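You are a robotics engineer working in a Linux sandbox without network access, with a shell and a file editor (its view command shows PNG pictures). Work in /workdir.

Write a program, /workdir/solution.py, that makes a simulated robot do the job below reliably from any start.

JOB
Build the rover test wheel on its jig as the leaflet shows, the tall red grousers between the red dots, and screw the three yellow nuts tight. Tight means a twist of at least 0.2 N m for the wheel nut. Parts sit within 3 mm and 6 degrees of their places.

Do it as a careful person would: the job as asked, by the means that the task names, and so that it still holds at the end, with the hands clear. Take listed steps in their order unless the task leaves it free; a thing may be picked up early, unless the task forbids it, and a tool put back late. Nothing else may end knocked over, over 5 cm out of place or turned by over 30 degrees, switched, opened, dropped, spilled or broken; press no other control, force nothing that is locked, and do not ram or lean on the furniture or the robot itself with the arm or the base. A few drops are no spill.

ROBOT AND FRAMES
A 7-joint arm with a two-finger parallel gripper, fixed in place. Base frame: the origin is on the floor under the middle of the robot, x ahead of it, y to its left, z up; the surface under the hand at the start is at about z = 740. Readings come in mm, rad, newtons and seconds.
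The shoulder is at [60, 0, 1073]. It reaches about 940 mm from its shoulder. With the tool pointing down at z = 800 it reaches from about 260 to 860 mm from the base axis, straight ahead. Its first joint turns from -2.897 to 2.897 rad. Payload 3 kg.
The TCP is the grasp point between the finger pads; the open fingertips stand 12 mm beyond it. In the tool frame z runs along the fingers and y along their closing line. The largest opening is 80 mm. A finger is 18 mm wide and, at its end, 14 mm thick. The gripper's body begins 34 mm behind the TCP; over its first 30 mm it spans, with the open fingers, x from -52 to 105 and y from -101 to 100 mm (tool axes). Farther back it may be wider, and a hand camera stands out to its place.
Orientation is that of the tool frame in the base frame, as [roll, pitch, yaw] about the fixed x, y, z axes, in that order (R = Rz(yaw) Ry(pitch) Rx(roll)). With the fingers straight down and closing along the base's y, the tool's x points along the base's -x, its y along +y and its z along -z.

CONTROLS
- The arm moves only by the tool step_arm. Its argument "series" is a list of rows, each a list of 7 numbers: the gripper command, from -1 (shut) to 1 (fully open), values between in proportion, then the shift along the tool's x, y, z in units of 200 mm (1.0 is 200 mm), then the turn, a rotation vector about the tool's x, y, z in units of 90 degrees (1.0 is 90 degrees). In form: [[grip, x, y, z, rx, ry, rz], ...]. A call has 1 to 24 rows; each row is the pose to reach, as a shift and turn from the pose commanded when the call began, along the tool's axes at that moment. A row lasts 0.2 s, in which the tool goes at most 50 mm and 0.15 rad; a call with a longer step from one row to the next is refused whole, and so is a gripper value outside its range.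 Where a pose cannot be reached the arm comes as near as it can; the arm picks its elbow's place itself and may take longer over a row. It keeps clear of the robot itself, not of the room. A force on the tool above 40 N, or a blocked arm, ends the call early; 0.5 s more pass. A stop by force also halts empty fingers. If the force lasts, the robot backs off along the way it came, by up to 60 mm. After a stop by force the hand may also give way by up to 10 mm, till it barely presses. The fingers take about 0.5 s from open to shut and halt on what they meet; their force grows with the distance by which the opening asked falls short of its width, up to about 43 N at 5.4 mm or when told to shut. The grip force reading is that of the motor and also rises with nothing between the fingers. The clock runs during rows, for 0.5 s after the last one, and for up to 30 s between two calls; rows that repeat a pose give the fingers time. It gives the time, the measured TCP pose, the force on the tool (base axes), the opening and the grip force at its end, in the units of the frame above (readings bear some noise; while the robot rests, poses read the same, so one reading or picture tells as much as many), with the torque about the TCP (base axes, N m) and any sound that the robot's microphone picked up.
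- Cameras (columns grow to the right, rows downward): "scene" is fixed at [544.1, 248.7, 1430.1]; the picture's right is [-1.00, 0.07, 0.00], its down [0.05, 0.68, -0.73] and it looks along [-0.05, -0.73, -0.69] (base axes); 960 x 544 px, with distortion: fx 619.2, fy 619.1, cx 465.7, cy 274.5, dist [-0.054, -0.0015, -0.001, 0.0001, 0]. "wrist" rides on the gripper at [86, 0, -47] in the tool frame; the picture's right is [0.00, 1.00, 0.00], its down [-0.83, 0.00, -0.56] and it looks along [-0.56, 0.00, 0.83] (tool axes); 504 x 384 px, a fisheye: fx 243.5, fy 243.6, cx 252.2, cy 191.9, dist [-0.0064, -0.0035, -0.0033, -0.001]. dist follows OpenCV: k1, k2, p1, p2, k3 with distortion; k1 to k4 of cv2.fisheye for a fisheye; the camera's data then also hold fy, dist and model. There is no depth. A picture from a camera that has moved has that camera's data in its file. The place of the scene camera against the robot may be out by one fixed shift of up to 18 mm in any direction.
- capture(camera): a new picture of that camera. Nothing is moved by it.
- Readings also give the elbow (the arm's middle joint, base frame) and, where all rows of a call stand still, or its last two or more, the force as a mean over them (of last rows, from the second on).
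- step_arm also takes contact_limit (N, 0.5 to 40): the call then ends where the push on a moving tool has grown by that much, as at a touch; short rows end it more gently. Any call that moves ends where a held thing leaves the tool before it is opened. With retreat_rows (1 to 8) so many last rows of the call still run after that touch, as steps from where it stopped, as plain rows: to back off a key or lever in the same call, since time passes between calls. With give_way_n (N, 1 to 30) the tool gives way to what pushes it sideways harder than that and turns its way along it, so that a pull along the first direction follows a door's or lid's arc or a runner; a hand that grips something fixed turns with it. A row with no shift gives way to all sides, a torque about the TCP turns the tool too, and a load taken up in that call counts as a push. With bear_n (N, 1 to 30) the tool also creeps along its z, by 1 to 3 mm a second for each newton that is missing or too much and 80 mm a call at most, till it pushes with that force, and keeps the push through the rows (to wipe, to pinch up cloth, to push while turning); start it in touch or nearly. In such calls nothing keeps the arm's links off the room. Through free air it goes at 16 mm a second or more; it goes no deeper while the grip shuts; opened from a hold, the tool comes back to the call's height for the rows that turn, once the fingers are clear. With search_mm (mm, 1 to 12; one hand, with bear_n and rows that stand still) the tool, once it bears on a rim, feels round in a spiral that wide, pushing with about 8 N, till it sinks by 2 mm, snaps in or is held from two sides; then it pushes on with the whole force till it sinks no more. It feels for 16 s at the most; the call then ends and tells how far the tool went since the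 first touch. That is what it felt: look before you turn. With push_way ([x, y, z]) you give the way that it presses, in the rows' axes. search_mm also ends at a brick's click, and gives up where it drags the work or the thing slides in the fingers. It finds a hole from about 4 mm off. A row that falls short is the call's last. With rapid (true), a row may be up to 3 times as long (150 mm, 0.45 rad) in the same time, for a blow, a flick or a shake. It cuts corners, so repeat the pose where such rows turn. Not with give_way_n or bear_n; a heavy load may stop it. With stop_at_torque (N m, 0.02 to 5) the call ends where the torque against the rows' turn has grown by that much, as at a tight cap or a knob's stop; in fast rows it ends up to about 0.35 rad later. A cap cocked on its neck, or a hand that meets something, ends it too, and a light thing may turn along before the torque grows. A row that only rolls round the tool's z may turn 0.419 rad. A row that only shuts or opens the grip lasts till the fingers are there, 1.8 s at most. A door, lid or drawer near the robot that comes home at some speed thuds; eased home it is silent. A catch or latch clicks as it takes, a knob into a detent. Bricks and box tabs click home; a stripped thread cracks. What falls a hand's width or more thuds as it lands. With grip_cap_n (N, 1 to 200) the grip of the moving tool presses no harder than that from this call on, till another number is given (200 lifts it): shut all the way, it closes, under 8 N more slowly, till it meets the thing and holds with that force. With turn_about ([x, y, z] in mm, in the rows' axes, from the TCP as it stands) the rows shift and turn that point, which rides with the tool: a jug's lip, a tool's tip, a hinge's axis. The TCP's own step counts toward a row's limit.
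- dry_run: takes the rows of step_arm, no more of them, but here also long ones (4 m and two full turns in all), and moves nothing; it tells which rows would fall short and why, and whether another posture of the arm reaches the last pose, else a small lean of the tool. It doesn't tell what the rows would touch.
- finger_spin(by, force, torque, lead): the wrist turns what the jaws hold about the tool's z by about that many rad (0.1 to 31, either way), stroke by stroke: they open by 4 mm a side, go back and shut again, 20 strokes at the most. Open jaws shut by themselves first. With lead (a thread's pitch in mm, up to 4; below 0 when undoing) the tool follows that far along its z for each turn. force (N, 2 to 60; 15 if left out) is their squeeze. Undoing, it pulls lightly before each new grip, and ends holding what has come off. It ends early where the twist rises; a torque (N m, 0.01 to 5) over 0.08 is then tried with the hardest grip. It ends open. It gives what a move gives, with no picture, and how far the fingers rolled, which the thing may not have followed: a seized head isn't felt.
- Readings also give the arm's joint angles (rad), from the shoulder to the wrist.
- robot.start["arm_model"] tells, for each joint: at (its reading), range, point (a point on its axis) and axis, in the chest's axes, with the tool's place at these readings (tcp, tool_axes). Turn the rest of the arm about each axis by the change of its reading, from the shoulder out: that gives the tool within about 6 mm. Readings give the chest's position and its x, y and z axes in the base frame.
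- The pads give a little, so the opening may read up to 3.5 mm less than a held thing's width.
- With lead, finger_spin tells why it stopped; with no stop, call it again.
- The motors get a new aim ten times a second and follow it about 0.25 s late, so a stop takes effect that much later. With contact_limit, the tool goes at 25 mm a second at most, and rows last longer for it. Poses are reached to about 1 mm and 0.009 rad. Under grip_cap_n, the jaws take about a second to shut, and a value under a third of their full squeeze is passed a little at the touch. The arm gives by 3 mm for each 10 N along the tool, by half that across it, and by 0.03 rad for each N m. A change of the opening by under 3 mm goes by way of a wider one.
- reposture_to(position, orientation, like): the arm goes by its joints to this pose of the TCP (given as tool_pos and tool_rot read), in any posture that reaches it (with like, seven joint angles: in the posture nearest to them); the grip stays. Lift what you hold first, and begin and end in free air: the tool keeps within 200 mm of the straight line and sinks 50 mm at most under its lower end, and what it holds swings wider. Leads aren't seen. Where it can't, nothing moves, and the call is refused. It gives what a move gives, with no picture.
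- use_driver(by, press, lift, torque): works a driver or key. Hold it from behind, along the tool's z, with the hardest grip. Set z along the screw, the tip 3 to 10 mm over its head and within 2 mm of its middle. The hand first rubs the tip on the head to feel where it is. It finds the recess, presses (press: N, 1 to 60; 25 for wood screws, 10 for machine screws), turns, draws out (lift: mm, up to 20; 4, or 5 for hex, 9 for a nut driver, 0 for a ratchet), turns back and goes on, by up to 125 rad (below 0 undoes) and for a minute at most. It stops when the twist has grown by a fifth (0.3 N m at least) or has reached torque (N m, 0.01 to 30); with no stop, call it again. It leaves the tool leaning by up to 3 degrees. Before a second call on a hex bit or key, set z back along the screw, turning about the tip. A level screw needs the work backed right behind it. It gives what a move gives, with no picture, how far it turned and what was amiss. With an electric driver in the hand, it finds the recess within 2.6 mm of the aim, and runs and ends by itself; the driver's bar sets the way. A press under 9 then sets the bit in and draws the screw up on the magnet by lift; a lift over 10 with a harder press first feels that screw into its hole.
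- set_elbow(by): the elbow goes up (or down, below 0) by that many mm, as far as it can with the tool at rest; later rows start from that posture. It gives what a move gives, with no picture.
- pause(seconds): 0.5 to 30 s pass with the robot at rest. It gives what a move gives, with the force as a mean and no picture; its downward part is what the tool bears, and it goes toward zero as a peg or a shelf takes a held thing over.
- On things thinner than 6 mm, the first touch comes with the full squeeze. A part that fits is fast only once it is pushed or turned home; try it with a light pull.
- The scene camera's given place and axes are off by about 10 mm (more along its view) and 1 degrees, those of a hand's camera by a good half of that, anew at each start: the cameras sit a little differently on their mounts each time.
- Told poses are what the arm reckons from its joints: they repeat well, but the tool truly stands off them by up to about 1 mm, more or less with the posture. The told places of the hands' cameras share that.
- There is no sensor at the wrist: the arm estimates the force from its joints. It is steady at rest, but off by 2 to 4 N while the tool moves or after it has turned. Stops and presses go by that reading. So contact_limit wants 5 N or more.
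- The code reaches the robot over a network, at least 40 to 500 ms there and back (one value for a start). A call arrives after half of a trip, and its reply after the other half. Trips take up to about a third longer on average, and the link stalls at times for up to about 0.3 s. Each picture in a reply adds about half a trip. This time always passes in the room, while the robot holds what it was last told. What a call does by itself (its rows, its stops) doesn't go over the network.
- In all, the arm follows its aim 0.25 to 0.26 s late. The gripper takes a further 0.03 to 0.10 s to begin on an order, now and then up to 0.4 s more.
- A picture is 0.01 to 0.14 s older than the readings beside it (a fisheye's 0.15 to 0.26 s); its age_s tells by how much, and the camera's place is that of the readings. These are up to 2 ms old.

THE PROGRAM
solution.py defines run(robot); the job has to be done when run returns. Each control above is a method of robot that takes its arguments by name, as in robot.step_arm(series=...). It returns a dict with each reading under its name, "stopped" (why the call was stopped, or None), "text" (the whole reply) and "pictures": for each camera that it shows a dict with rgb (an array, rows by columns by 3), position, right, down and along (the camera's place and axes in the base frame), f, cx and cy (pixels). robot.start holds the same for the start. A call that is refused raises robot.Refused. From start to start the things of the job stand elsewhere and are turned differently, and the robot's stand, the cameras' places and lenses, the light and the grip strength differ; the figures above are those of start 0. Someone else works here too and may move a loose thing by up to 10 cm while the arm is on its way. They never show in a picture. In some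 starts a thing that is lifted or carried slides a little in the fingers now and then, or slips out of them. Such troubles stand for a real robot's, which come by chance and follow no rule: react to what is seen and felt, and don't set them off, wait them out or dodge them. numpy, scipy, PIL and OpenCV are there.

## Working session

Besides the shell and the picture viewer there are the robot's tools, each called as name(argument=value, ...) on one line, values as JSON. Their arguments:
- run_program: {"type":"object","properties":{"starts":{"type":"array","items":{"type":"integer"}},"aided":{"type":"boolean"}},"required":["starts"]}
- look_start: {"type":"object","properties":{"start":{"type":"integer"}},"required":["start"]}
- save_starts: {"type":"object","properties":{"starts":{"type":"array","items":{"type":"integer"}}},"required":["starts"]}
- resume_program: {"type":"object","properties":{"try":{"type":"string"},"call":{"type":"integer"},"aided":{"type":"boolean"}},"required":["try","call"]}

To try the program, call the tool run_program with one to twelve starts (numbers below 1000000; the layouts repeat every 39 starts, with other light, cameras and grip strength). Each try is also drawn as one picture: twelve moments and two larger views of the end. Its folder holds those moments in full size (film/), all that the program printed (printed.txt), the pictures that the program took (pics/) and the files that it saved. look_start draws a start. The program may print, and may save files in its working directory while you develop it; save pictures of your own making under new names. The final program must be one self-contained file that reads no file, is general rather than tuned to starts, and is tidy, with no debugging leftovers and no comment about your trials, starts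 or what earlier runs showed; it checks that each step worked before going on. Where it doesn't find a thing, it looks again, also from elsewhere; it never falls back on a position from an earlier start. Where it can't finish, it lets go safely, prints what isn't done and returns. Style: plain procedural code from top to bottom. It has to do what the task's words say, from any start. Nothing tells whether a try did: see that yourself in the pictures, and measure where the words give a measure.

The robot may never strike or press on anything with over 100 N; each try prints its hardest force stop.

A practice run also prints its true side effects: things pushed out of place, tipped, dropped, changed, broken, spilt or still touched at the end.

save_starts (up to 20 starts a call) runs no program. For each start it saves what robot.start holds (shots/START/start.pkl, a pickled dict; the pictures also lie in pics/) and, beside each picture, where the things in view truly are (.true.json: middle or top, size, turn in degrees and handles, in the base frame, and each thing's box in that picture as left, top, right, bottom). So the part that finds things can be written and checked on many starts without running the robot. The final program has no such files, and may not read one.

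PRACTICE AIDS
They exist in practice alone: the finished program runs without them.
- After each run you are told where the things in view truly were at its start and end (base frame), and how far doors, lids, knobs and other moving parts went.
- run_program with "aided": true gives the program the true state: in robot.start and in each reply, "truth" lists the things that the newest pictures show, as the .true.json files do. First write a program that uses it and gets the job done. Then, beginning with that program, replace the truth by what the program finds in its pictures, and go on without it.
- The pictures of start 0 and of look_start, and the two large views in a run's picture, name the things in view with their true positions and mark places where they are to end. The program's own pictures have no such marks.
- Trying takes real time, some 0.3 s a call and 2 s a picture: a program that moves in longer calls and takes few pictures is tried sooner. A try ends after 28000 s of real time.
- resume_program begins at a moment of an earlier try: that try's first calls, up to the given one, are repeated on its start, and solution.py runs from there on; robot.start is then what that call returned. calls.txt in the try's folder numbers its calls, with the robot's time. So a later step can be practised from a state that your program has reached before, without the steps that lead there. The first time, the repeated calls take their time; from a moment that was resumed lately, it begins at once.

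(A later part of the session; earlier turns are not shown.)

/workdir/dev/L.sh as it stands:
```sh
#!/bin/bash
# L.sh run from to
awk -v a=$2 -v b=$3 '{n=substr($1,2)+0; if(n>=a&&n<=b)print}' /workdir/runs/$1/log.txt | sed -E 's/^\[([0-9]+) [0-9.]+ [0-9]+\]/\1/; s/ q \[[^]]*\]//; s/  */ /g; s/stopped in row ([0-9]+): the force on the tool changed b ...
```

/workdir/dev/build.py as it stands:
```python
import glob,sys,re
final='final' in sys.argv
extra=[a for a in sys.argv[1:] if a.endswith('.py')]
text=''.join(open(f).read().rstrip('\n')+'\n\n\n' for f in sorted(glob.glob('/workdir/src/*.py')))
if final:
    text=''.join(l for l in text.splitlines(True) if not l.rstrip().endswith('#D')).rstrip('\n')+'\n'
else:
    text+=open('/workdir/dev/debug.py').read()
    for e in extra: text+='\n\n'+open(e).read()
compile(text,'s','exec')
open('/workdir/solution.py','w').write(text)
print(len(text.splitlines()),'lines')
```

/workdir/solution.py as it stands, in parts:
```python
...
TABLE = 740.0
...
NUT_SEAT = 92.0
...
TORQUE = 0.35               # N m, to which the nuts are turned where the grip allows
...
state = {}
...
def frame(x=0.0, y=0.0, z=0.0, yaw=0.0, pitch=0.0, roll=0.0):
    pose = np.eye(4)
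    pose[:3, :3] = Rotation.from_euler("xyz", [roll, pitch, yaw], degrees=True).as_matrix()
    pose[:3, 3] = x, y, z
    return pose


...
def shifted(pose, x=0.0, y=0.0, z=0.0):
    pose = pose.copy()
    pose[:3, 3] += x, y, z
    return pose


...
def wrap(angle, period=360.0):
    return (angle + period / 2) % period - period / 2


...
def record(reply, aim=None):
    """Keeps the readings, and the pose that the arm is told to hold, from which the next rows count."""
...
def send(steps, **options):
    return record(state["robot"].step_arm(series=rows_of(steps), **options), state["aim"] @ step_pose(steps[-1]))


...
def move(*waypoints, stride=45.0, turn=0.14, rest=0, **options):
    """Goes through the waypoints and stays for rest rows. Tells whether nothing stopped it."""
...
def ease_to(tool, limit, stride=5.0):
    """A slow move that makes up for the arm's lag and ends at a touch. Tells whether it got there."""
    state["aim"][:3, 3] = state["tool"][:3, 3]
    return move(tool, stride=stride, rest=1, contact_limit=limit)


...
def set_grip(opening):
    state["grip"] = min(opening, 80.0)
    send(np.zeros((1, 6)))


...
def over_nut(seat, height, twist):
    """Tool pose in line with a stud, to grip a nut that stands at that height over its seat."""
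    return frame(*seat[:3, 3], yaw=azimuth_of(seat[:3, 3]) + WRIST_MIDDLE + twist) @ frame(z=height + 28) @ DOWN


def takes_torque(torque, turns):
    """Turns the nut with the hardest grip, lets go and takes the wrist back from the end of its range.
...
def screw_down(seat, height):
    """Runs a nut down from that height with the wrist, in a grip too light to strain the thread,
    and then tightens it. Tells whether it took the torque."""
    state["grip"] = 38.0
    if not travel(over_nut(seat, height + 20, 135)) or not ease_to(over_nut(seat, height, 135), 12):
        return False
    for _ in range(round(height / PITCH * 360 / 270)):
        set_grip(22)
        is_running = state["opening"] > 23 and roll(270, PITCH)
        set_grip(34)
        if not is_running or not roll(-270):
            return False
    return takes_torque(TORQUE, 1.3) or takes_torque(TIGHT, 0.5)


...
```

```bash
cd /workdir && grep -l "cap " runs/*/printed.txt | head; for f in $(grep -l "^cap " runs/*/printed.txt | head -3); do echo $f; cut -c1-160 $f; done; dev/L.sh 061_start52013 0 50 200
```

```text
runs/024_start4/printed.txt
runs/024_start4/printed.txt
([(-126.0, 846.0)], [{'name': 'wheel nut', 'centre': [669.0, 115.0, 846.0], 'size': [26.0, 26.0, 26.0], 'yaw': -126.0, 'tilt': 0, 'foot_top_z': [833.0, 859.0]}]
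cap 6 angle 100 per 10 grasp 4.7 op 25.4 Tz 0.26 0.24 d 0.02 dyaw -0.004 None [(136.0, 846.0)]
cap 6 angle 100 per 10 grasp 5.9 op 24.8 Tz 0.18 0.14 d 0.04 dyaw 0.004 None [(35.0, 846.0)]
cap 6 angle 100 per 10 grasp 4.6 op 24.8 Tz -0.07 0.02 d -0.09 dyaw -0.005 None [(-56.0, 845.0)]
cap 6 angle 100 per 10 grasp 5.4 op 24.8 Tz 0.05 0.07 d -0.02 dyaw -0.003 None [(-147.0, 845.0)]
cap 6 angle 100 per 10 grasp 6.9 op 25.2 Tz 0.0 0.01 d -0.01 dyaw -0.001 None [(130.0, 845.0)]
cap 6 angle 100 per 10 grasp 5.0 op 24.8 Tz -0.12 -0.08 d -0.04 dyaw 0.000 None [(123.0, 845.0)]
cap 9 angle 45 per 3 grasp 7.6 op 24.8 Tz 0.02 0.03 d -0.01 dyaw 0.000 None [(122.0, 845.0)]
cap 9 angle 45 per 3 grasp 7.8 op 24.8 Tz -0.08 -0.12 d 0.04 dyaw 0.000 None [(121.0, 845.0)]
cap 9 angle 45 per 3 grasp 7.6 op 24.8 Tz 0.01 -0.02 d 0.03 dyaw 0.000 None [(121.0, 845.0)]
cap 12 angle 45 per 3 grasp 11.5 op 24.8 Tz -0.04 0.0 d -0.04 dyaw 0.000 None [(114.0, 845.0)]
cap 12 angle 45 per 3 grasp 11.2 op 24.8 Tz 0.05 0.05 d 0.00 dyaw 0.000 None [(114.0, 845.0)]
cap 12 angle 45 per 3 grasp 11.2 op 24.8 Tz -0.04 -0.03 d -0.01 dyaw 0.000 None [(113.0, 845.0)]
cap 15 angle 45 per 3 grasp 13.8 op 24.9 Tz -0.15 -0.03 d -0.12 dyaw 0.009 None [(111.0, 845.0)]
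cap 15 angle 45 per 3 grasp 14.4 op 24.9 Tz -0.07 -0.07 d 0.00 dyaw 0.000 None [(109.0, 845.0)]
cap 15 angle 45 per 3 grasp 14.4 op 25.0 Tz -0.14 -0.2 d 0.06 dyaw 0.000 None [(108.0, 845.0)]
cap 18 angle 45 per 3 grasp 15.3 op 25.0 Tz -0.06 -0.11 d 0.05 dyaw 0.000 None [(107.0, 845.0)]
cap 18 angle 45 per 3 grasp 15.7 op 25.0 Tz -0.1 -0.11 d 0.01 dyaw 0.000 None [(106.0, 845.0)]
cap 18 angle 45 per 3 grasp 16.2 op 25.0 Tz -0.04 -0.05 d 0.01 dyaw 0.000 None [(105.0, 845.0)]
cap 21 angle 45 per 3 grasp 20.7 op 24.8 Tz 0.25 0.12 d 0.13 dyaw 0.001 None [(98.0, 845.0)]
cap 21 angle 45 per 3 grasp 19.9 op 24.8 Tz 0.1 0.03 d 0.07 dyaw 0.001 None [(97.0, 845.0)]
cap 21 angle 45 per 3 grasp 19.1 op 24.8 Tz 0.04 -0.1 d 0.14 dyaw 0.005 None [(96.0, 845.0)]
cap 200 angle 45 per 3 grasp 25.1 op 24.4 Tz 0.16 -0.07 d 0.23 dyaw 0.013 None [(94.0, 845.0)]
cap 200 angle 45 per 3 grasp 25.2 op 24.4 Tz 0.41 0.15 d 0.26 dyaw 0.013 None [(93.0, 845.0)]
cap 200 angle 45 per 3 grasp 25.4 op 24.3 Tz 0.07 -0.13 d 0.20 dyaw 0.012 None [(92.0, 845.0)]
cap 200 angle 45 per 1.875 grasp 25.2 op 24.3 Tz 0.15 -0.09 d 0.24 dyaw 0.005 None [(91.0, 845.0)]
cap 200 angle 45 per 1.875 grasp 25.3 op 24.3 Tz 0.2 0.01 d 0.19 dyaw 0.012 None [(90.0, 845.0)]
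cap 200 angle 45 per 1.875 grasp 25.0 op 24.3 Tz 0.18 0.08 d 0.10 dyaw 0.011 None [(89.0, 845.0)]
cap 200 angle 45 per 9 grasp 24.7 op 24.3 Tz 0.06 -0.11 d 0.17 dyaw 0.000 None [(89.0, 845.0)]
cap 200 angle 45 per 9 grasp 25.0 op 24.3 Tz 0.05 -0.15 d 0.20 dyaw 0.003 None [(89.0, 845.0)]
cap 200 angle 45 per 9 grasp 25.4 op 24.3 Tz -0.1 -0.26 d 0.16 dyaw 0.000 None [(89.0, 845.0)]
cap 200 angle 45 per 22.5 grasp 25.1 op 24.4 Tz 0.03 0.04 d -0.01 dyaw 0.000 None [(89.0, 845.0)]
cap 200 angle 45 per 22.5 grasp 25.2 op 24.4 Tz -0.17 -0.26 d 0.09 dyaw 0.000 None [(89.0, 845.0)]
cap 200 angle 45 per 22.5 grasp 25.0 op 24.4 Tz 0.04 -0.01 d 0.05 dyaw 0.000 None [(89.0, 845.0)]
cap 200 angle 115 per 23 grasp 24.7 op 24.8 Tz 0.15 0.0 d 0.15 dyaw -0.002 None [(88.0, 845.0)]
cap 200 angle 115 per 23 grasp 24.9 op 24.8 Tz 0.21 0.09 d 0.12 dyaw 0.008 None [(87.0, 845.0)]
cap 200 angle 115 per 23 grasp 24.6 op 24.8 Tz 0.24 0.09 d 0.15 dyaw 0.000 None [(87.0, 845.0)]
0 . [33.4 492.5 1034.7] F [-4.5 4.2 2.7] op 80.0 0.1 {'stops so far': '1 the hardest at 40 N'}
1 . [35.7 668.9 910.3] F [-5.2 4.2 1.3] op 37.6 0.1 {'stops so far': '1 the hardest at 40 N'}
2 . [35.0 669.1 859.7] F [0.8 -2.2 0.5] op 37.6 0.1 {'stops so far': '1 the hardest at 40 N'}
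3 . [35.0 669.1 859.8] F [0.9 -2.1 0.3] op 37.6 0.0 {'stops so far': '1 the hardest at 40 N'}
4 . [35.0 669.0 859.8] F [0.6 -2.3 0.3] op 24.4 23.9 {'stops so far': '1 the hardest at 40 N'}
5 . [35.0 669.0 859.8] F [0.0 -2.0 0.3] op 24.4 24.3 {'stops so far': '1 the hardest at 40 N'}
6 . [35.0 669.0 859.7] F [0.2 -1.9 0.3] op 24.3 24.5 {'stops so far': '1 the hardest at 40 N'}
7 . [34.9 669.0 859.7] F [0.8 -1.7 0.5] op 24.3 24.2 {'stops so far': '1 the hardest at 40 N'}
8 . [34.9 669.1 859.7] F [0.9 -1.9 0.6] op 24.3 23.8 {'stops so far': '1 the hardest at 40 N'}
9 . [34.9 669.1 859.7] F [1.6 -1.0 0.7] op 24.3 23.8 {'stops so far': '1 the hardest at 40 N'}
10 . [34.9 669.1 859.7] F [0.9 -2.0 0.2] op 24.3 24.2 {'stops so far': '1 the hardest at 40 N'}
11 . [34.9 669.1 859.7] F [0.3 -1.2 -0.1] op 24.3 23.9 {'stops so far': '1 the hardest at 40 N'}
12 . [34.8 669.2 859.7] F [1.5 -1.7 -0.1] op 24.3 24.2 {'stops so far': '1 the hardest at 40 N'}
13 . [34.8 669.2 859.7] F [1.1 -1.6 0.2] op 24.3 24.4 {'stops so far': '1 the hardest at 40 N'}
14 . [34.8 669.2 859.7] F [1.6 -1.8 0.0] op 24.3 24.1 {'stops so far': '1 the hardest at 40 N'}
15 . [34.8 669.2 859.7] F [1.2 -0.9 0.2] op 24.3 24.9 {'stops so far': '1 the hardest at 40 N'}
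16 . [34.8 669.2 859.6] F [1.1 -1.3 -0.2] op 24.3 24.3 {'stops so far': '1 the hardest at 40 N'}
17 . [34.7 669.3 859.6] F [1.1 -1.3 0.0] op 24.3 24.1 {'stops so far': '1 the hardest at 40 N'}
18 . [34.7 669.3 859.6] F [1.2 -1.4 -0.5] op 24.3 24.2 {'stops so far': '1 the hardest at 40 N'}
19 . [34.8 669.2 859.6] F [0.6 -0.7 -0.3] op 24.3 24.5 {'stops so far': '1 the hardest at 40 N'}
20 . [34.8 669.2 859.6] F [0.8 -0.6 -0.2] op 24.3 23.8 {'stops so far': '1 the hardest at 40 N'}
21 . [34.8 669.2 859.6] F [0.7 -0.7 -0.5] op 24.3 23.9 {'stops so far': '1 the hardest at 40 N'}
22 . [34.8 669.2 859.6] F [0.7 -1.1 -0.7] op 24.3 24.0 {'stops so far': '1 the hardest at 40 N'}
23 . [34.8 669.2 859.6] F [0.4 0.1 -0.4] op 24.3 23.7 {'stops so far': '1 the hardest at 40 N'}
24 . [34.8 669.2 859.6] F [0.7 -1.0 0.3] op 24.3 24.4 {'stops so far': '1 the hardest at 40 N'}
25 . [34.8 669.2 859.6] F [0.3 -0.4 0.7] op 24.3 24.0 {'stops so far': '1 the hardest at 40 N'}
26 . [34.8 669.2 859.6] F [0.1 0.1 0.4] op 24.3 23.8 {'stops so far': '1 the hardest at 40 N'}
27 . [34.7 669.2 859.6] F [0.0 0.6 0.2] op 24.3 24.2 {'stops so far': '1 the hardest at 40 N'}
28 . [34.8 669.2 859.6] F [0.0 -0.7 0.0] op 24.3 23.7 {'stops so far': '1 the hardest at 40 N'}
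29 . [34.8 669.2 859.6] F [-0.7 -0.4 -0.2] op 24.3 24.1 {'stops so far': '1 the hardest at 40 N'}
30 . [34.8 669.2 859.6] F [-0.1 -1.8 0.6] op 24.3 24.3 {'stops so far': '1 the hardest at 40 N'}
31 . [34.8 669.1 859.5] F [-0.5 -0.1 0.5] op 24.3 24.2 {'stops so far': '1 the hardest at 40 N'}
32 . [34.8 669.2 859.5] F [-1.0 0.5 0.4] op 24.4 23.8 {'stops so far': '1 the hardest at 40 N'}
33 . [34.8 669.2 859.5] F [0.0 0.7 0.9] op 24.4 24.4 {'stops so far': '1 the hardest at 40 N'}
34 . [34.8 669.2 859.5] F [0.2 0.5 1.3] op 24.4 24.2 {'stops so far': '1 the hardest at 40 N'}
35 . [34.8 669.2 859.5] F [0.4 -0.6 2.1] op 24.4 23.5 {'stops so far': '1 the hardest at 40 N'}
36 . [34.8 669.2 859.5] F [-0.6 0.3 1.3] op 24.4 23.8 {'stops so far': '1 the hardest at 40 N'}
37 . [34.8 669.2 859.5] F [-0.1 -1.1 1.4] op 24.4 24.5 {'stops so far': '1 the hardest at 40 N'}
38 . [34.8 669.2 859.5] F [0.1 0.2 1.0] op 38.5 0.0 {'stops so far': '1 the hardest at 40 N'}
39 . [35.5 668.8 909.9] F [0.8 -0.8 0.5] op 38.5 0.1 {'stops so far': '1 the hardest at 40 N'}
40 . [8.1 621.0 909.5] F [2.3 0.5 0.9] op 38.5 0.1 {'stops so far': '1 the hardest at 40 N'}
41 . [7.9 621.0 860.5] F [-2.3 -1.4 0.7] op 38.5 0.1 {'stops so far': '1 the hardest at 40 N'}
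42 . [7.9 621.0 860.6] F [-2.2 -1.4 0.7] op 38.5 0.1 {'stops so far': '1 the hardest at 40 N'}
43 . [7.7 620.7 860.6] F [-3.1 -3.1 0.8] op 24.4 23.7 {'stops so far': '1 the hardest at 40 N'}
44 . [7.6 620.6 860.6] F [-3.3 -1.4 0.1] op 24.4 24.1 {'stops so far': '1 the hardest at 40 N'}
45 . [7.6 620.6 860.5] F [-2.1 -0.6 0.1] op 24.4 23.9 {'stops so far': '1 the hardest at 40 N'}
46 . [7.6 620.6 860.5] F [-2.1 -0.5 0.1] op 24.4 24.1 {'stops so far': '1 the hardest at 40 N'}
47 . [7.6 620.6 860.5] F [-1.7 -0.7 0.4] op 24.4 24.3 {'stops so far': '1 the hardest at 40 N'}
48 . [7.6 620.6 860.5] F [-1.8 0.2 0.5] op 24.6 24.2 {'stops so far': '1 the hardest at 40 N'}
49 . [7.6 620.6 860.5] F [-1.7 0.4 0.2] op 24.6 24.0 {'stops so far': '1 the hardest at 40 N'}
50 . [7.6 620.6 860.5] F [-1.2 1.1 0.0] op 24.6 24.6 {'stops so far': '1 the hardest at 40 N'}
```

```bash
cd /workdir && cat > dev/x_meas.py <<'E'
def run(robot):
    state.update(robot=robot, grip=38.0, held=None)
    record(robot.start)
    places = [t['centre'][:2] for t in robot.capture(camera='wrist')['truth'] if t['name'] == 'wheel nut']
    def yaw():
        return [t['yaw'] for t in robot.capture(camera='wrist')['truth'] if t['name'] == 'wheel nut' and norm(np.subtract(t['centre'][:2], xy)) < 5][0]
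    def slow(angle, n):
        return send([np.r_[0, 0, 0, 0, 0, np.radians(angle) * (k + 1) / n] for k in range(n)])
    def still():
        return send(np.zeros((1, 6)))['torque'][2]
    for xy in places:
        seat = frame(*xy, TABLE + NUT_SEAT)
        state['grip'] = 38.0
        move(over_nut(seat, 50, 0), rest=1)
        ease_to(over_nut(seat, 0, 0), 12)
        y0 = yaw()
        print('nut', xy, 'left at', y0)
        set_grip(0)
        r = slow(-100, 24)
        print(' grip', r['grasp_force'], 'undone by', wrap(yaw() - y0))
        for k in range(17):
            set_grip(0)
            a = [slow(8, 6)['torque'][2], still(), still()]
            set_grip(32)
            b = [still() for _ in range(4)]
            print(' ', wrap(y0 - yaw()), np.round(np.array(a) - np.mean(b), 2))
        set_grip(38)
        move(shifted(state['aim'], z=50), rest=1)
E
python3 dev/build.py dev/x_meas.py; tail -1 runs/057_start52018/calls.txt;  tail -1 runs/057_start52013/calls.txt
python3 - <<'E'
import glob,re
rows=[]
for f in glob.glob('/workdir/runs/0[345]*/log.txt'):
    s=open(f).read()
    src=open(f.replace('log.txt','solution.py')).read()
    if 'takes_torque(TORQUE, 1.3)' not in src: continue
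    g=[float(x) for x in re.findall(r'op 2[47]\.\d ([\d.]+)',s)]
    sp=re.findall(r"(rose to the torque asked for)? *\{[^}]*'fingers rolled': ([\d.]+)",s)
    if sp and g: rows.append((max(g),f.split('/')[-2],' '.join(('+' if a else '-')+b[:3] for a,b in sp)))
for r in sorted(rows): print(*r)
E
```

```text
1788 lines
475 845.4 s step_arm
732 1467.3 s step_arm
20.4 036_start61 -8.1 +2.2 -8.1 +0.0 +0.7 +0.0 -8.1 +0.0 -8.1 +0.0
20.5 035_start40 -8.1 +0.0 -8.1 +0.0 +0.7 -8.1 +0.3 -8.1 +0.0 -8.1 +0.4
22.6 036_start57 +1.1 -8.1 +0.0 -6.4 +0.0 -8.1 +0.0 -8.1 +0.0 +0.0
23.5 050_start52001 -8.1 +0.3 -8.1 +0.0 -8.1 +0.0 +7.7 -8.1 +0.0 -8.1 +0.0
23.7 054_start52001 -8.1 +0.3 -8.1 +0.0 -6.3 +0.0 -8.1 +0.0 -8.1 +0.0 -8.1 +0.0
24.5 035_start46 +5.4 -8.1 +1.0 +0.7 -8.1 +0.0 -8.1 +0.0 -8.1 +0.0
24.6 036_start58 -8.1 +0.0 +5.5 -8.1 +0.0 -8.1 -3.1 -8.1 +0.0 -8.1 +0.4 -8.1 +0.0
24.8 057_start52013 -8.1 +0.0 -8.1 +0.0 -8.1 +0.0 -8.1 +0.3 -8.1 +0.2 -8.1 +0.0
25.5 035_start50 +0.3 -8.1 +0.0 +0.7 -8.1 +0.0 +0.0 +0.3
26.8 036_start63 +5.3 +5.4 +0.7 +0.1 +0.0 -8.1 +0.0
29.5 035_start42 +1.6 +5.9 +0.8 +0.0 +0.1 -8.1 +0.0
30.5 035_start49 +0.7 +0.0 +0.3 +0.0 +0.1 +0.1
30.5 036_start59 +4.5 -8.1 +1.5 +0.7 +0.1 +0.3 +3.1
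30.7 036_start55 +0.8 +0.6 -8.1 +0.0 +0.2 +0.0 +0.0
31.4 036_start54 +5.2 +5.4 -8.1 +0.3 +5.2 +0.3 +0.3
31.4 036_start66 +4.5 -8.1 +1.5 +0.0 +0.0 +0.0 +0.0
31.8 035_start52 +0.2 +5.4 +2.7 -5.2 +0.0 +0.3 +0.3
32.6 036_start64 +0.1 +4.6 +0.3 +0.0 +0.7 +0.0
32.7 054_start52008 -8.1 -3.1 +3.2 +0.8 +4.5 +0.0 +0.0 +0.0
34.6 035_start53 +0.1 +5.4 +0.1 +0.3 +0.0 +0.0
35.5 035_start41 +0.0 +5.4 +4.5 +0.8 +0.2 +0.0
37.6 036_start56 +0.7 +4.5 +0.6 +0.3 +0.0 +0.1
38.7 057_start52018 +0.7 +4.5 +0.8 +0.0 +0.0 +0.0
39.5 035_start43 +4.5 +4.5 +0.3 +0.0 +0.0 +0.0
39.5 036_start60 +5.4 +0.3 +1.0 +2.1 +0.5 +0.0
41.6 035_start47 +0.6 +4.4 +0.5 +0.0 +0.2 +0.0
43.0 035_start48 +0.1 -8.1 +1.5 +4.5 +0.1 +0.1 +0.0
43.8 035_start45 +5.4 +4.5 +0.1 +0.0 +0.3 +0.0
45.5 036_start62 +0.1 +4.5 +0.3 +0.0 +0.1 +0.1
```

resume_program(try="057_start52018", call=475, aided=true)

```text
start 52018: the program ran to its end; ended at 1333 s after 535 calls; force stops 0; side effects: none; picture: runs/062_start52018/film.png
truly, at the start (base frame, mm): hub flange middle [568.0, 607.0, 752.0], turned -56.0 degrees; slotted rim middle [229.0, 357.0, 765.0], turned -36.0 degrees; tall grouser middle [589.0, 248.0, 768.0], turned 49.0 degrees; low grouser middle [546.0, 278.0, 768.0], turned 49.0 degrees; low grouser middle [625.0, 210.0, 768.0], turned 49.0 degrees; tall grouser middle [672.0, 265.0, 768.0], turned 49.0 degrees; low grouser middle [590.0, 329.0, 768.0], turned 49.0 degrees; low grouser middle [629.0, 295.0, 768.0], turned 49.0 degrees; tall grouser middle [637.0, 384.0, 768.0], turned 49.0 degrees; low grouser middle [673.0, 345.0, 768.0], turned 49.0 degrees; low grouser middle [712.0, 311.0, 768.0], turned 49.0 degrees; keeper disc middle [397.0, 638.0, 748.0], turned -29.0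 degrees; wheel nut middle [498.0, 227.0, 759.0], turned 139.0 degrees; wheel nut middle [539.0, 191.0, 759.0], turned 139.0 degrees; wheel nut middle [583.0, 130.0, 759.0], turned 94.0 degrees; sample tin middle [712.0, 139.0, 757.0], turned -38.0 degrees
truly, at the end (base frame, mm): slotted rim middle [511.0, 461.0, 803.0], turned -44.0 degrees; tall grouser middle [557.0, 510.0, 805.0], turned 46.0 degrees; low grouser middle [515.0, 523.0, 805.0], turned 86.0 degrees; low grouser middle [562.0, 427.0, 805.0], turned -34.0 degrees; tall grouser middle [529.0, 397.0, 805.0], turned -74.0 degrees; low grouser middle [485.0, 406.0, 805.0], turned -115.0 degrees; low grouser middle [572.0, 468.0, 805.0], turned 6.0 degrees; tall grouser middle [445.0, 478.0, 805.0], turned 166.0 degrees; low grouser middle [475.0, 512.0, 805.0], turned 126.0 degrees; low grouser middle [455.0, 435.0, 805.0], turned -155.0 degrees; keeper disc middle [510.0, 461.0, 836.0], turned -45.0 degrees; wheel nut middle [480.0, 469.0, 845.0], turned 108.0 degrees; wheel nut middle [533.0, 484.0, 845.0], turned 78.0 degrees; wheel nut middle [519.0, 430.0, 845.0], turned -118.0 degrees; parts board middle [608.0, 270.0, 748.0], turned -41.0 degrees; wheel leaflet middle [724.0, 674.0, 873.0], turned -45.0 degrees
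nut [480.0, 469.0] left at 117.0
 grip 37.8 undone by 94.0
  -86.0 [-0.04 -0.01 -0.01]
  -77.0 [ 0.01 -0.   -0.03]
  -70.0 [ 0.01 -0.02 -0.04]
  -62.0 [ 0.03  0.   -0.01]
  -54.0 [-0.01 -0.03 -0.03]
  -46.0 [0.03 0.04 0.01]
  -38.0 [0.06 0.05 0.07]
  -30.0 [0.09 0.05 0.09]
  -22.0 [0.17 0.11 0.06]
  -14.0 [0.14 0.03 0.05]
  -7.0 [0.38 0.2  0.13]
  -1.0 [0.27 0.06 0.04]
  6.0 [0.48 0.24 0.2 ]
  8.0 [ 0.16 -0.01  0.13]
  9.0 [ 0.32  0.15 -0.02]
  9.0 [ 0.1  -0.19 -0.11]
  9.0 [0.38 0.28 0.24]
nut [533.0, 484.0] left at 81.0
 grip 37.9 undone by 96.0
  -88.0 [ 0.07  0.   -0.02]
  -81.0 [ 0.04 -0.    0.01]
  -73.0 [0.16 0.16 0.15]
  -65.0 [0.05 0.03 0.02]
  -57.0 [ 0.02 -0.   -0.  ]
  -49.0 [ 0.01 -0.01 -0.01]
  -41.0 [ 0.02 -0.03 -0.06]
  -34.0 [0.13 0.06 0.05]
  -26.0 [0.24 0.15 0.02]
  -18.0 [0.14 0.   0.  ]
  -11.0 [0.33 0.16 0.02]
  -5.0 [0.51 0.15 0.24]
  2.0 [0.25 0.1  0.21]
  2.0 [0.37 0.12 0.2 ]
  3.0 [0.2  0.1  0.17]
  3.0 [-0.03 -0.1  -0.19]
  4.0 [0.42 0.2  0.04]
nut [519.0, 430.0] left at -112.0
 grip 38.0 undone by 100.0
  -92.0 [0.08 0.07 0.07]
  -84.0 [-0.01  0.01  0.01]
  -76.0 [ 0.01 -0.01  0.  ]
  -69.0 [ 0.   -0.02 -0.03]
  -60.0 [ 0.03  0.01 -0.01]
  -53.0 [0.02 0.01 0.01]
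  -44.0 [0.05 0.02 0.01]
  -36.0 [0.12 0.06 0.03]
  -29.0 [0.1  0.07 0.06]
  -23.0 [0.16 0.04 0.01]
  -19.0 [ 0.09 -0.   -0.01]
  -13.0 [0.27 0.07 0.18]
  -6.0 [0.18 0.2  0.24]
  0.0 [0.42 0.22 0.09]
  5.0 [0.46 0.15 0.09]
  6.0 [ 0.23  0.17 -0.02]
  6.0 [ 0.12  0.01 -0.04]
```

resume_program(try="056_start52013", call=531, aided=true)

```text
start 52013: the program ran to its end; ended at 1543 s after 535 calls; force stops 0; side effects: none; picture: runs/063_start52013/film.png
truly, at the start (base frame, mm): hub flange middle [7.0, 761.0, 752.0], turned 67.0 degrees; slotted rim middle [-63.0, 433.0, 765.0], turned -116.0 degrees; tall grouser middle [248.0, 604.0, 768.0], turned 104.0 degrees; low grouser middle [199.0, 586.0, 768.0], turned 104.0 degrees; low grouser middle [300.0, 611.0, 768.0], turned 104.0 degrees; tall grouser middle [282.0, 681.0, 768.0], turned 104.0 degrees; low grouser middle [183.0, 651.0, 768.0], turned 104.0 degrees; low grouser middle [233.0, 663.0, 768.0], turned 104.0 degrees; tall grouser middle [165.0, 721.0, 768.0], turned 104.0 degrees; low grouser middle [217.0, 728.0, 768.0], turned 104.0 degrees; low grouser middle [267.0, 741.0, 768.0], turned 104.0 degrees; keeper disc middle [-195.0, 677.0, 748.0], turned -120.0 degrees; wheel nut middle [228.0, 518.0, 759.0], turned -170.0 degrees; wheel nut middle [267.0, 530.0, 759.0], turned -166.0 degrees; wheel nut middle [320.0, 543.0, 759.0], turned -166.0 degrees; sample tin middle [405.0, 552.0, 757.0], turned 7.0 degrees
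truly, at the end (base frame, mm): slotted rim middle [35.0, 637.0, 803.0], turned -119.0 degrees; tall grouser middle [34.0, 704.0, 805.0], turned 91.0 degrees; low grouser middle [74.0, 685.0, 805.0], turned 51.0 degrees; tall grouser middle [-23.0, 603.0, 805.0], turned -149.0 degrees; low grouser middle [57.0, 579.0, 805.0], turned -69.0 degrees; low grouser middle [96.0, 649.0, 805.0], turned 11.0 degrees; tall grouser middle [94.0, 605.0, 805.0], turned -29.0 degrees; low grouser middle [15.0, 579.0, 805.0], turned -109.0 degrees; keeper disc middle [35.0, 637.0, 836.0], turned 120.0 degrees; wheel nut middle [35.0, 669.0, 845.0], turned -1.0 degrees; wheel nut middle [8.0, 621.0, 845.0], turned 13.0 degrees; wheel nut middle [63.0, 621.0, 845.0], turned 42.0 degrees; parts board middle [241.0, 632.0, 748.0], turned 14.0 degrees; wheel leaflet middle [23.0, 933.0, 873.0], turned -1.0 degrees; sample tin middle [405.0, 640.0, 757.0], turned -4.0 degrees; sample tin middle [405.0, 552.0, 757.0], turned 7.0 degrees
nut [35.0, 669.0] left at 1.0
 grip 23.9 undone by 2.0
  -2.0 [-0.05 -0.08 -0.06]
  -1.0 [0.32 0.18 0.18]
  -1.0 [0.08 0.08 0.04]
  -1.0 [0.14 0.05 0.  ]
  -1.0 [-0.03 -0.05 -0.08]
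  0.0 [0.16 0.14 0.12]
  0.0 [0.2  0.11 0.06]
  0.0 [ 0.14  0.02 -0.04]
  0.0 [ 0.14  0.03 -0.02]
  1.0 [0.26 0.23 0.28]
  1.0 [ 0.1   0.05 -0.02]
  1.0 [-0.03 -0.01 -0.03]
  1.0 [0.14 0.04 0.02]
  1.0 [0.16 0.14 0.22]
  2.0 [0.26 0.14 0.04]
  2.0 [ 0.04 -0.05 -0.07]
  2.0 [0.26 0.18 0.1 ]
nut [8.0, 621.0] left at 13.0
 grip 24.0 undone by 93.0
  -85.0 [ 0.02 -0.02 -0.01]
  -77.0 [-0.01 -0.02 -0.02]
  -70.0 [-0.01  0.01 -0.01]
  -62.0 [0.03 0.01 0.  ]
  -53.0 [0.05 0.01 0.01]
  -46.0 [0.04 0.03 0.03]
  -38.0 [ 0.07 -0.    0.03]
  -30.0 [0.03 0.01 0.02]
  -22.0 [0.11 0.1  0.  ]
  -14.0 [0.12 0.09 0.  ]
  -8.0 [0.16 0.12 0.12]
  -2.0 [0.34 0.22 0.24]
  -1.0 [0.23 0.18 0.11]
  -1.0 [0.17 0.06 0.02]
  -1.0 [-0.01 -0.06 -0.02]
  0.0 [0.3  0.08 0.1 ]
  0.0 [0.2  0.14 0.1 ]
nut [63.0, 621.0] left at 39.0
 grip 24.1 undone by 92.0
  -84.0 [0.05 0.04 0.04]
  -76.0 [0.02 0.05 0.05]
  -69.0 [0.04 0.01 0.01]
  -60.0 [0.01 0.   0.  ]
  -53.0 [-0.02 -0.   -0.01]
  -45.0 [0.01 0.02 0.01]
  -37.0 [-0.05 -0.04 -0.03]
  -29.0 [0.08 0.05 0.01]
  -21.0 [ 0.1  -0.02 -0.05]
  -14.0 [ 0.07 -0.05 -0.03]
  -8.0 [0.14 0.09 0.02]
  -4.0 [0.2  0.06 0.19]
  -4.0 [ 0.11  0.09 -0.06]
  -4.0 [ 0.06 -0.05  0.01]
  -4.0 [0.17 0.04 0.05]
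  -3.0 [0.18 0.13 0.11]
  -3.0 [0.01 0.05 0.03]
```

```bash
cd /workdir && cat > solution.py <<'E'
def run(robot):
    r = robot.start
    print({k: r[k] for k in r if k not in ("pictures", "text", "arm_model", "truth", "chest axes", "chest position")})
E
```

```text
(no output)
```

resume_program(try="056_start52018", call=470)

```text
start 52018: the program ran to its end; ended at 834 s after 0 calls; force stops 1, the hardest at 40 N; side effects: none; picture: runs/064_start52018/film.png
truly, at the start (base frame, mm): hub flange middle [568.0, 607.0, 752.0], turned -56.0 degrees; slotted rim middle [229.0, 357.0, 765.0], turned -36.0 degrees; tall grouser middle [589.0, 248.0, 768.0], turned 49.0 degrees; low grouser middle [546.0, 278.0, 768.0], turned 49.0 degrees; low grouser middle [625.0, 210.0, 768.0], turned 49.0 degrees; tall grouser middle [672.0, 265.0, 768.0], turned 49.0 degrees; low grouser middle [590.0, 329.0, 768.0], turned 49.0 degrees; low grouser middle [629.0, 295.0, 768.0], turned 49.0 degrees; tall grouser middle [637.0, 384.0, 768.0], turned 49.0 degrees; low grouser middle [673.0, 345.0, 768.0], turned 49.0 degrees; low grouser middle [712.0, 311.0, 768.0], turned 49.0 degrees; keeper disc middle [397.0, 638.0, 748.0], turned -29.0 degrees; wheel nut middle [498.0, 227.0, 759.0], turned 139.0 degrees; wheel nut middle [539.0, 191.0, 759.0], turned 139.0 degrees; wheel nut middle [583.0, 130.0, 759.0], turned 94.0 degrees; sample tin middle [712.0, 139.0, 757.0], turned -38.0 degrees
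truly, at the end (base frame, mm): slotted rim middle [510.0, 462.0, 803.0], turned -45.0 degrees; tall grouser middle [445.0, 479.0, 805.0], turned 165.0 degrees; low grouser middle [475.0, 512.0, 805.0], turned 126.0 degrees; low grouser middle [572.0, 468.0, 805.0], turned 6.0 degrees; tall grouser middle [557.0, 510.0, 805.0], turned 45.0 degrees; low grouser middle [485.0, 406.0, 805.0], turned -116.0 degrees; low grouser middle [455.0, 436.0, 805.0], turned -154.0 degrees; tall grouser middle [529.0, 397.0, 805.0], turned -75.0 degrees; low grouser middle [515.0, 523.0, 805.0], turned 86.0 degrees; low grouser middle [561.0, 427.0, 805.0], turned -34.0 degrees; keeper disc middle [511.0, 461.0, 836.0], turned -45.0 degrees; wheel nut middle [533.0, 484.0, 845.0], turned 87.0 degrees; wheel nut middle [480.0, 469.0, 845.0], turned 55.0 degrees; wheel nut middle [519.0, 430.0, 845.0], turned -142.0 degrees; parts board middle [608.0, 270.0, 748.0], turned -41.0 degrees; wheel leaflet middle [724.0, 674.0, 873.0], turned -45.0 degrees
{'stopped': None, 't': 834.3, 'tool_pos': [518.4, 429.7, 859.6], 'tool_rot': [-3.14, -0.002, 0.805], 'contact_force': [-0.1, 1.0, 1.8], 'torque': [0.19, -0.03, 0.18], 'opening': 38.1, 'grasp_force': 0.0, 'joint angles': [0.279, 0.588, 0.503, 1.904, -0.4, 0.747, -2.937], 'elbow': [275.9, 103.0, 1296.1], "joints allow a turn about the tool's z of": [5.76, -1.047], 'stops so far': '1, the hardest at 40 N'}
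```

resume_program(try="056_start52013", call=351)

```text
start 52013: the program ran to its end; ended at 559 s after 0 calls; force stops 1, the hardest at 40 N; side effects: none; picture: runs/065_start52013/film.png
truly, at the start (base frame, mm): hub flange middle [7.0, 761.0, 752.0], turned 67.0 degrees; slotted rim middle [-63.0, 433.0, 765.0], turned -116.0 degrees; tall grouser middle [248.0, 604.0, 768.0], turned 104.0 degrees; low grouser middle [199.0, 586.0, 768.0], turned 104.0 degrees; low grouser middle [300.0, 611.0, 768.0], turned 104.0 degrees; tall grouser middle [282.0, 681.0, 768.0], turned 104.0 degrees; low grouser middle [183.0, 651.0, 768.0], turned 104.0 degrees; low grouser middle [233.0, 663.0, 768.0], turned 104.0 degrees; tall grouser middle [165.0, 721.0, 768.0], turned 104.0 degrees; low grouser middle [217.0, 728.0, 768.0], turned 104.0 degrees; low grouser middle [267.0, 741.0, 768.0], turned 104.0 degrees; keeper disc middle [-195.0, 677.0, 748.0], turned -120.0 degrees; wheel nut middle [228.0, 518.0, 759.0], turned -170.0 degrees; wheel nut middle [267.0, 530.0, 759.0], turned -166.0 degrees; wheel nut middle [320.0, 543.0, 759.0], turned -166.0 degrees; sample tin middle [405.0, 552.0, 757.0], turned 7.0 degrees
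truly, at the end (base frame, mm): slotted rim middle [35.0, 637.0, 803.0], turned -119.0 degrees; tall grouser middle [34.0, 704.0, 805.0], turned 91.0 degrees; low grouser middle [-26.0, 647.0, 805.0], turned 171.0 degrees; low grouser middle [74.0, 685.0, 805.0], turned 51.0 degrees; tall grouser middle [-23.0, 603.0, 805.0], turned -149.0 degrees; low grouser middle [57.0, 579.0, 805.0], turned -69.0 degrees; low grouser middle [96.0, 649.0, 805.0], turned 11.0 degrees; tall grouser middle [94.0, 605.0, 805.0], turned -28.0 degrees; low grouser middle [-5.0, 684.0, 805.0], turned 131.0 degrees; low grouser middle [15.0, 579.0, 805.0], turned -109.0 degrees; keeper disc middle [35.0, 637.0, 836.0], turned 120.0 degrees; wheel nut middle [35.0, 669.0, 845.0], turned 51.0 degrees; wheel nut middle [266.0, 530.0, 759.0], turned -166.0 degrees; wheel nut middle [320.0, 543.0, 759.0], turned -166.0 degrees; parts board middle [241.0, 632.0, 748.0], turned 14.0 degrees; wheel leaflet middle [23.0, 933.0, 873.0], turned -1.0 degrees
{'stopped': None, 't': 559.0, 'tool_pos': [34.7, 668.3, 858.0], 'tool_rot': [-3.141, -0.004, 1.67], 'contact_force': [0.7, 1.2, 0.2], 'torque': [-0.16, -0.1, 0.06], 'opening': 33.5, 'grasp_force': 0.2, 'joint angles': [1.101, 0.728, 0.583, 1.716, -0.51, 0.85, -2.901], 'elbow': [138.0, 254.1, 1263.1], "joints allow a turn about the tool's z of": [5.76, -0.873], 'stops so far': '1, the hardest at 40 N'}
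```

```bash
cd /workdir && cp dev/solution_056.py solution.py
```

```text
(no output)
```

```bash
cd /workdir && cat > solution.py <<'E'
def run(robot):
    r = robot.start
    print({k: r[k] for k in r if k not in ("pictures", "text", "arm_model", "truth", "chest axes", "chest position")})
E
```

```text
(no output)
```

resume_program(try="056_start52018", call=90)

```text
start 52018: the program ran to its end; ended at 169 s after 0 calls; force stops 1, the hardest at 40 N; side effects: none; picture: runs/066_start52018/film.png
truly, at the start (base frame, mm): hub flange middle [568.0, 607.0, 752.0], turned -56.0 degrees; slotted rim middle [229.0, 357.0, 765.0], turned -36.0 degrees; tall grouser middle [589.0, 248.0, 768.0], turned 49.0 degrees; low grouser middle [546.0, 278.0, 768.0], turned 49.0 degrees; low grouser middle [625.0, 210.0, 768.0], turned 49.0 degrees; tall grouser middle [672.0, 265.0, 768.0], turned 49.0 degrees; low grouser middle [590.0, 329.0, 768.0], turned 49.0 degrees; low grouser middle [629.0, 295.0, 768.0], turned 49.0 degrees; tall grouser middle [637.0, 384.0, 768.0], turned 49.0 degrees; low grouser middle [673.0, 345.0, 768.0], turned 49.0 degrees; low grouser middle [712.0, 311.0, 768.0], turned 49.0 degrees; keeper disc middle [397.0, 638.0, 748.0], turned -29.0 degrees; wheel nut middle [498.0, 227.0, 759.0], turned 139.0 degrees; wheel nut middle [539.0, 191.0, 759.0], turned 139.0 degrees; wheel nut middle [583.0, 130.0, 759.0], turned 94.0 degrees; sample tin middle [712.0, 139.0, 757.0], turned -38.0 degrees
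truly, at the end (base frame, mm): hub flange middle [510.0, 461.0, 782.0], turned -46.0 degrees; slotted rim middle [510.0, 461.0, 803.0], turned -45.0 degrees; tall grouser middle [589.0, 248.0, 768.0], turned 49.0 degrees; low grouser middle [546.0, 278.0, 768.0], turned 49.0 degrees; low grouser middle [625.0, 210.0, 768.0], turned 49.0 degrees; tall grouser middle [672.0, 265.0, 768.0], turned 49.0 degrees; low grouser middle [590.0, 329.0, 768.0], turned 49.0 degrees; low grouser middle [629.0, 295.0, 768.0], turned 49.0 degrees; tall grouser middle [528.0, 396.0, 805.0], turned -75.0 degrees; low grouser middle [673.0, 345.0, 768.0], turned 49.0 degrees; low grouser middle [712.0, 311.0, 768.0], turned 49.0 degrees; keeper disc middle [397.0, 638.0, 748.0], turned -29.0 degrees; wheel nut middle [498.0, 227.0, 759.0], turned 139.0 degrees; wheel nut middle [539.0, 191.0, 759.0], turned 139.0 degrees; wheel nut middle [583.0, 130.0, 759.0], turned 94.0 degrees; parts board middle [608.0, 270.0, 748.0], turned -41.0 degrees
{'stopped': None, 't': 169.3, 'tool_pos': [527.2, 396.2, 907.1], 'tool_rot': [3.14, -0.014, 0.269], 'contact_force': [-0.4, 0.0, -2.3], 'mean force': [-0.42, 0.05, -2.26], 'torque': [0.04, -0.19, -0.06], 'opening': 50.8, 'grasp_force': 0.1, 'joint angles': [0.021, 0.517, 0.73, 1.965, -0.476, 0.822, -2.395], 'elbow': [268.1, 58.9, 1318.0], "joints allow a turn about the tool's z of": [4.887, -1.571], 'stops so far': '1, the hardest at 40 N'}
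```

resume_program(try="056_start52013", call=108)

```text
start 52013: the program ran to its end; ended at 200 s after 0 calls; force stops 0; side effects: none; picture: runs/067_start52013/film.png
truly, at the start (base frame, mm): hub flange middle [7.0, 761.0, 752.0], turned 67.0 degrees; slotted rim middle [-63.0, 433.0, 765.0], turned -116.0 degrees; tall grouser middle [248.0, 604.0, 768.0], turned 104.0 degrees; low grouser middle [199.0, 586.0, 768.0], turned 104.0 degrees; low grouser middle [300.0, 611.0, 768.0], turned 104.0 degrees; tall grouser middle [282.0, 681.0, 768.0], turned 104.0 degrees; low grouser middle [183.0, 651.0, 768.0], turned 104.0 degrees; low grouser middle [233.0, 663.0, 768.0], turned 104.0 degrees; tall grouser middle [165.0, 721.0, 768.0], turned 104.0 degrees; low grouser middle [217.0, 728.0, 768.0], turned 104.0 degrees; low grouser middle [267.0, 741.0, 768.0], turned 104.0 degrees; keeper disc middle [-195.0, 677.0, 748.0], turned -120.0 degrees; wheel nut middle [228.0, 518.0, 759.0], turned -170.0 degrees; wheel nut middle [267.0, 530.0, 759.0], turned -166.0 degrees; wheel nut middle [320.0, 543.0, 759.0], turned -166.0 degrees; sample tin middle [405.0, 552.0, 757.0], turned 7.0 degrees
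truly, at the end (base frame, mm): hub flange middle [35.0, 637.0, 782.0], turned 0.0 degrees; slotted rim middle [35.0, 637.0, 803.0], turned -120.0 degrees; tall grouser middle [248.0, 604.0, 768.0], turned 104.0 degrees; low grouser middle [199.0, 586.0, 768.0], turned 104.0 degrees; low grouser middle [300.0, 611.0, 768.0], turned 104.0 degrees; tall grouser middle [282.0, 681.0, 768.0], turned 104.0 degrees; low grouser middle [183.0, 651.0, 768.0], turned 104.0 degrees; low grouser middle [233.0, 663.0, 768.0], turned 104.0 degrees; tall grouser middle [94.0, 604.0, 805.0], turned -28.0 degrees; low grouser middle [217.0, 728.0, 768.0], turned 104.0 degrees; low grouser middle [267.0, 741.0, 768.0], turned 104.0 degrees; keeper disc middle [-195.0, 677.0, 748.0], turned -120.0 degrees; wheel nut middle [228.0, 518.0, 759.0], turned -170.0 degrees; wheel nut middle [267.0, 530.0, 759.0], turned -166.0 degrees; wheel nut middle [320.0, 543.0, 759.0], turned -166.0 degrees; parts board middle [241.0, 632.0, 748.0], turned 14.0 degrees
{'stopped': None, 't': 199.8, 'tool_pos': [92.8, 602.7, 906.4], 'tool_rot': [-3.141, -0.035, 1.04], 'contact_force': [-1.0, -0.3, -1.2], 'mean force': [-1.06, -0.21, -1.22], 'torque': [-0.05, 0.14, -0.11], 'opening': 51.0, 'grasp_force': 0.1, 'joint angles': [1.145, 0.393, 0.387, 2.033, -0.243, 0.726, -2.499], 'elbow': [110.9, 187.1, 1336.1], "joints allow a turn about the tool's z of": [5.236, -1.571]}
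```

resume_program(try="056_start52018", call=41)

```text
start 52018: the program ran to its end; ended at 103 s after 0 calls; force stops 0; side effects: none; picture: runs/068_start52018/film.png
truly, at the start (base frame, mm): hub flange middle [568.0, 607.0, 752.0], turned -56.0 degrees; slotted rim middle [229.0, 357.0, 765.0], turned -36.0 degrees; tall grouser middle [589.0, 248.0, 768.0], turned 49.0 degrees; low grouser middle [546.0, 278.0, 768.0], turned 49.0 degrees; low grouser middle [625.0, 210.0, 768.0], turned 49.0 degrees; tall grouser middle [672.0, 265.0, 768.0], turned 49.0 degrees; low grouser middle [590.0, 329.0, 768.0], turned 49.0 degrees; low grouser middle [629.0, 295.0, 768.0], turned 49.0 degrees; tall grouser middle [637.0, 384.0, 768.0], turned 49.0 degrees; low grouser middle [673.0, 345.0, 768.0], turned 49.0 degrees; low grouser middle [712.0, 311.0, 768.0], turned 49.0 degrees; keeper disc middle [397.0, 638.0, 748.0], turned -29.0 degrees; wheel nut middle [498.0, 227.0, 759.0], turned 139.0 degrees; wheel nut middle [539.0, 191.0, 759.0], turned 139.0 degrees; wheel nut middle [583.0, 130.0, 759.0], turned 94.0 degrees; sample tin middle [712.0, 139.0, 757.0], turned -38.0 degrees
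truly, at the end (base frame, mm): hub flange middle [510.0, 462.0, 782.0], turned -45.0 degrees; slotted rim middle [229.0, 357.0, 765.0], turned -36.0 degrees; tall grouser middle [589.0, 248.0, 768.0], turned 49.0 degrees; low grouser middle [546.0, 278.0, 768.0], turned 49.0 degrees; low grouser middle [625.0, 210.0, 768.0], turned 49.0 degrees; low grouser middle [590.0, 329.0, 768.0], turned 49.0 degrees; low grouser middle [629.0, 295.0, 768.0], turned 49.0 degrees; tall grouser middle [637.0, 384.0, 768.0], turned 49.0 degrees; low grouser middle [673.0, 345.0, 768.0], turned 49.0 degrees; low grouser middle [712.0, 311.0, 768.0], turned 49.0 degrees; keeper disc middle [397.0, 638.0, 748.0], turned -29.0 degrees; wheel nut middle [498.0, 227.0, 759.0], turned 139.0 degrees; wheel nut middle [539.0, 191.0, 759.0], turned 139.0 degrees; wheel nut middle [583.0, 130.0, 759.0], turned 94.0 degrees; parts board middle [608.0, 270.0, 748.0], turned -41.0 degrees; wheel leaflet middle [724.0, 674.0, 873.0], turned -45.0 degrees
{'stopped': None, 't': 102.7, 'tool_pos': [509.6, 459.6, 810.0], 'tool_rot': [3.14, -0.007, -2.351], 'contact_force': [-1.6, -0.4, -2.8], 'mean force': [-1.41, -0.24, -3.2], 'torque': [0.27, -0.17, -0.14], 'opening': 40.4, 'grasp_force': 0.1, 'joint angles': [0.545, 0.679, 0.265, 1.829, -0.265, 0.677, 0.173], 'elbow': [271.1, 152.9, 1269.0], "joints allow a turn about the tool's z of": [2.618, -4.189]}
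```

resume_program(try="056_start52018", call=79)

```text
start 52018: the program ran to its end; ended at 152 s after 0 calls; force stops 1, the hardest at 40 N; side effects: wheel grouser6 is still touched; picture: runs/069_start52018/film.png
truly, at the start (base frame, mm): hub flange middle [568.0, 607.0, 752.0], turned -56.0 degrees; slotted rim middle [229.0, 357.0, 765.0], turned -36.0 degrees; tall grouser middle [589.0, 248.0, 768.0], turned 49.0 degrees; low grouser middle [546.0, 278.0, 768.0], turned 49.0 degrees; low grouser middle [625.0, 210.0, 768.0], turned 49.0 degrees; tall grouser middle [672.0, 265.0, 768.0], turned 49.0 degrees; low grouser middle [590.0, 329.0, 768.0], turned 49.0 degrees; low grouser middle [629.0, 295.0, 768.0], turned 49.0 degrees; tall grouser middle [637.0, 384.0, 768.0], turned 49.0 degrees; low grouser middle [673.0, 345.0, 768.0], turned 49.0 degrees; low grouser middle [712.0, 311.0, 768.0], turned 49.0 degrees; keeper disc middle [397.0, 638.0, 748.0], turned -29.0 degrees; wheel nut middle [498.0, 227.0, 759.0], turned 139.0 degrees; wheel nut middle [539.0, 191.0, 759.0], turned 139.0 degrees; wheel nut middle [583.0, 130.0, 759.0], turned 94.0 degrees; sample tin middle [712.0, 139.0, 757.0], turned -38.0 degrees
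truly, at the end (base frame, mm): hub flange middle [510.0, 461.0, 782.0], turned -46.0 degrees; slotted rim middle [510.0, 461.0, 803.0], turned -45.0 degrees; tall grouser middle [589.0, 248.0, 768.0], turned 49.0 degrees; low grouser middle [546.0, 278.0, 768.0], turned 49.0 degrees; low grouser middle [625.0, 210.0, 768.0], turned 49.0 degrees; tall grouser middle [672.0, 265.0, 768.0], turned 49.0 degrees; low grouser middle [590.0, 329.0, 768.0], turned 49.0 degrees; low grouser middle [629.0, 295.0, 768.0], turned 49.0 degrees; tall grouser middle [637.0, 383.0, 768.0], turned 49.0 degrees; low grouser middle [673.0, 345.0, 768.0], turned 49.0 degrees; low grouser middle [712.0, 311.0, 768.0], turned 49.0 degrees; keeper disc middle [397.0, 638.0, 748.0], turned -29.0 degrees; wheel nut middle [498.0, 227.0, 759.0], turned 139.0 degrees; wheel nut middle [539.0, 191.0, 759.0], turned 139.0 degrees; wheel nut middle [583.0, 130.0, 759.0], turned 94.0 degrees; parts board middle [608.0, 270.0, 748.0], turned -41.0 degrees
{'stopped': None, 't': 151.7, 'tool_pos': [637.5, 383.1, 788.1], 'tool_rot': [3.14, -0.002, 2.428], 'contact_force': [0.6, -1.8, 1.5], 'mean force': [0.71, -1.93, 1.46], 'torque': [0.06, 0.11, -0.02], 'opening': 36.8, 'grasp_force': 38.3, 'joint angles': [0.637, 0.826, -0.059, 1.592, 0.068, 0.726, 1.258], 'elbow': [294.1, 166.9, 1227.0], "joints allow a turn about the tool's z of": [1.222, -5.411], 'stops so far': '1, the hardest at 40 N'}
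```

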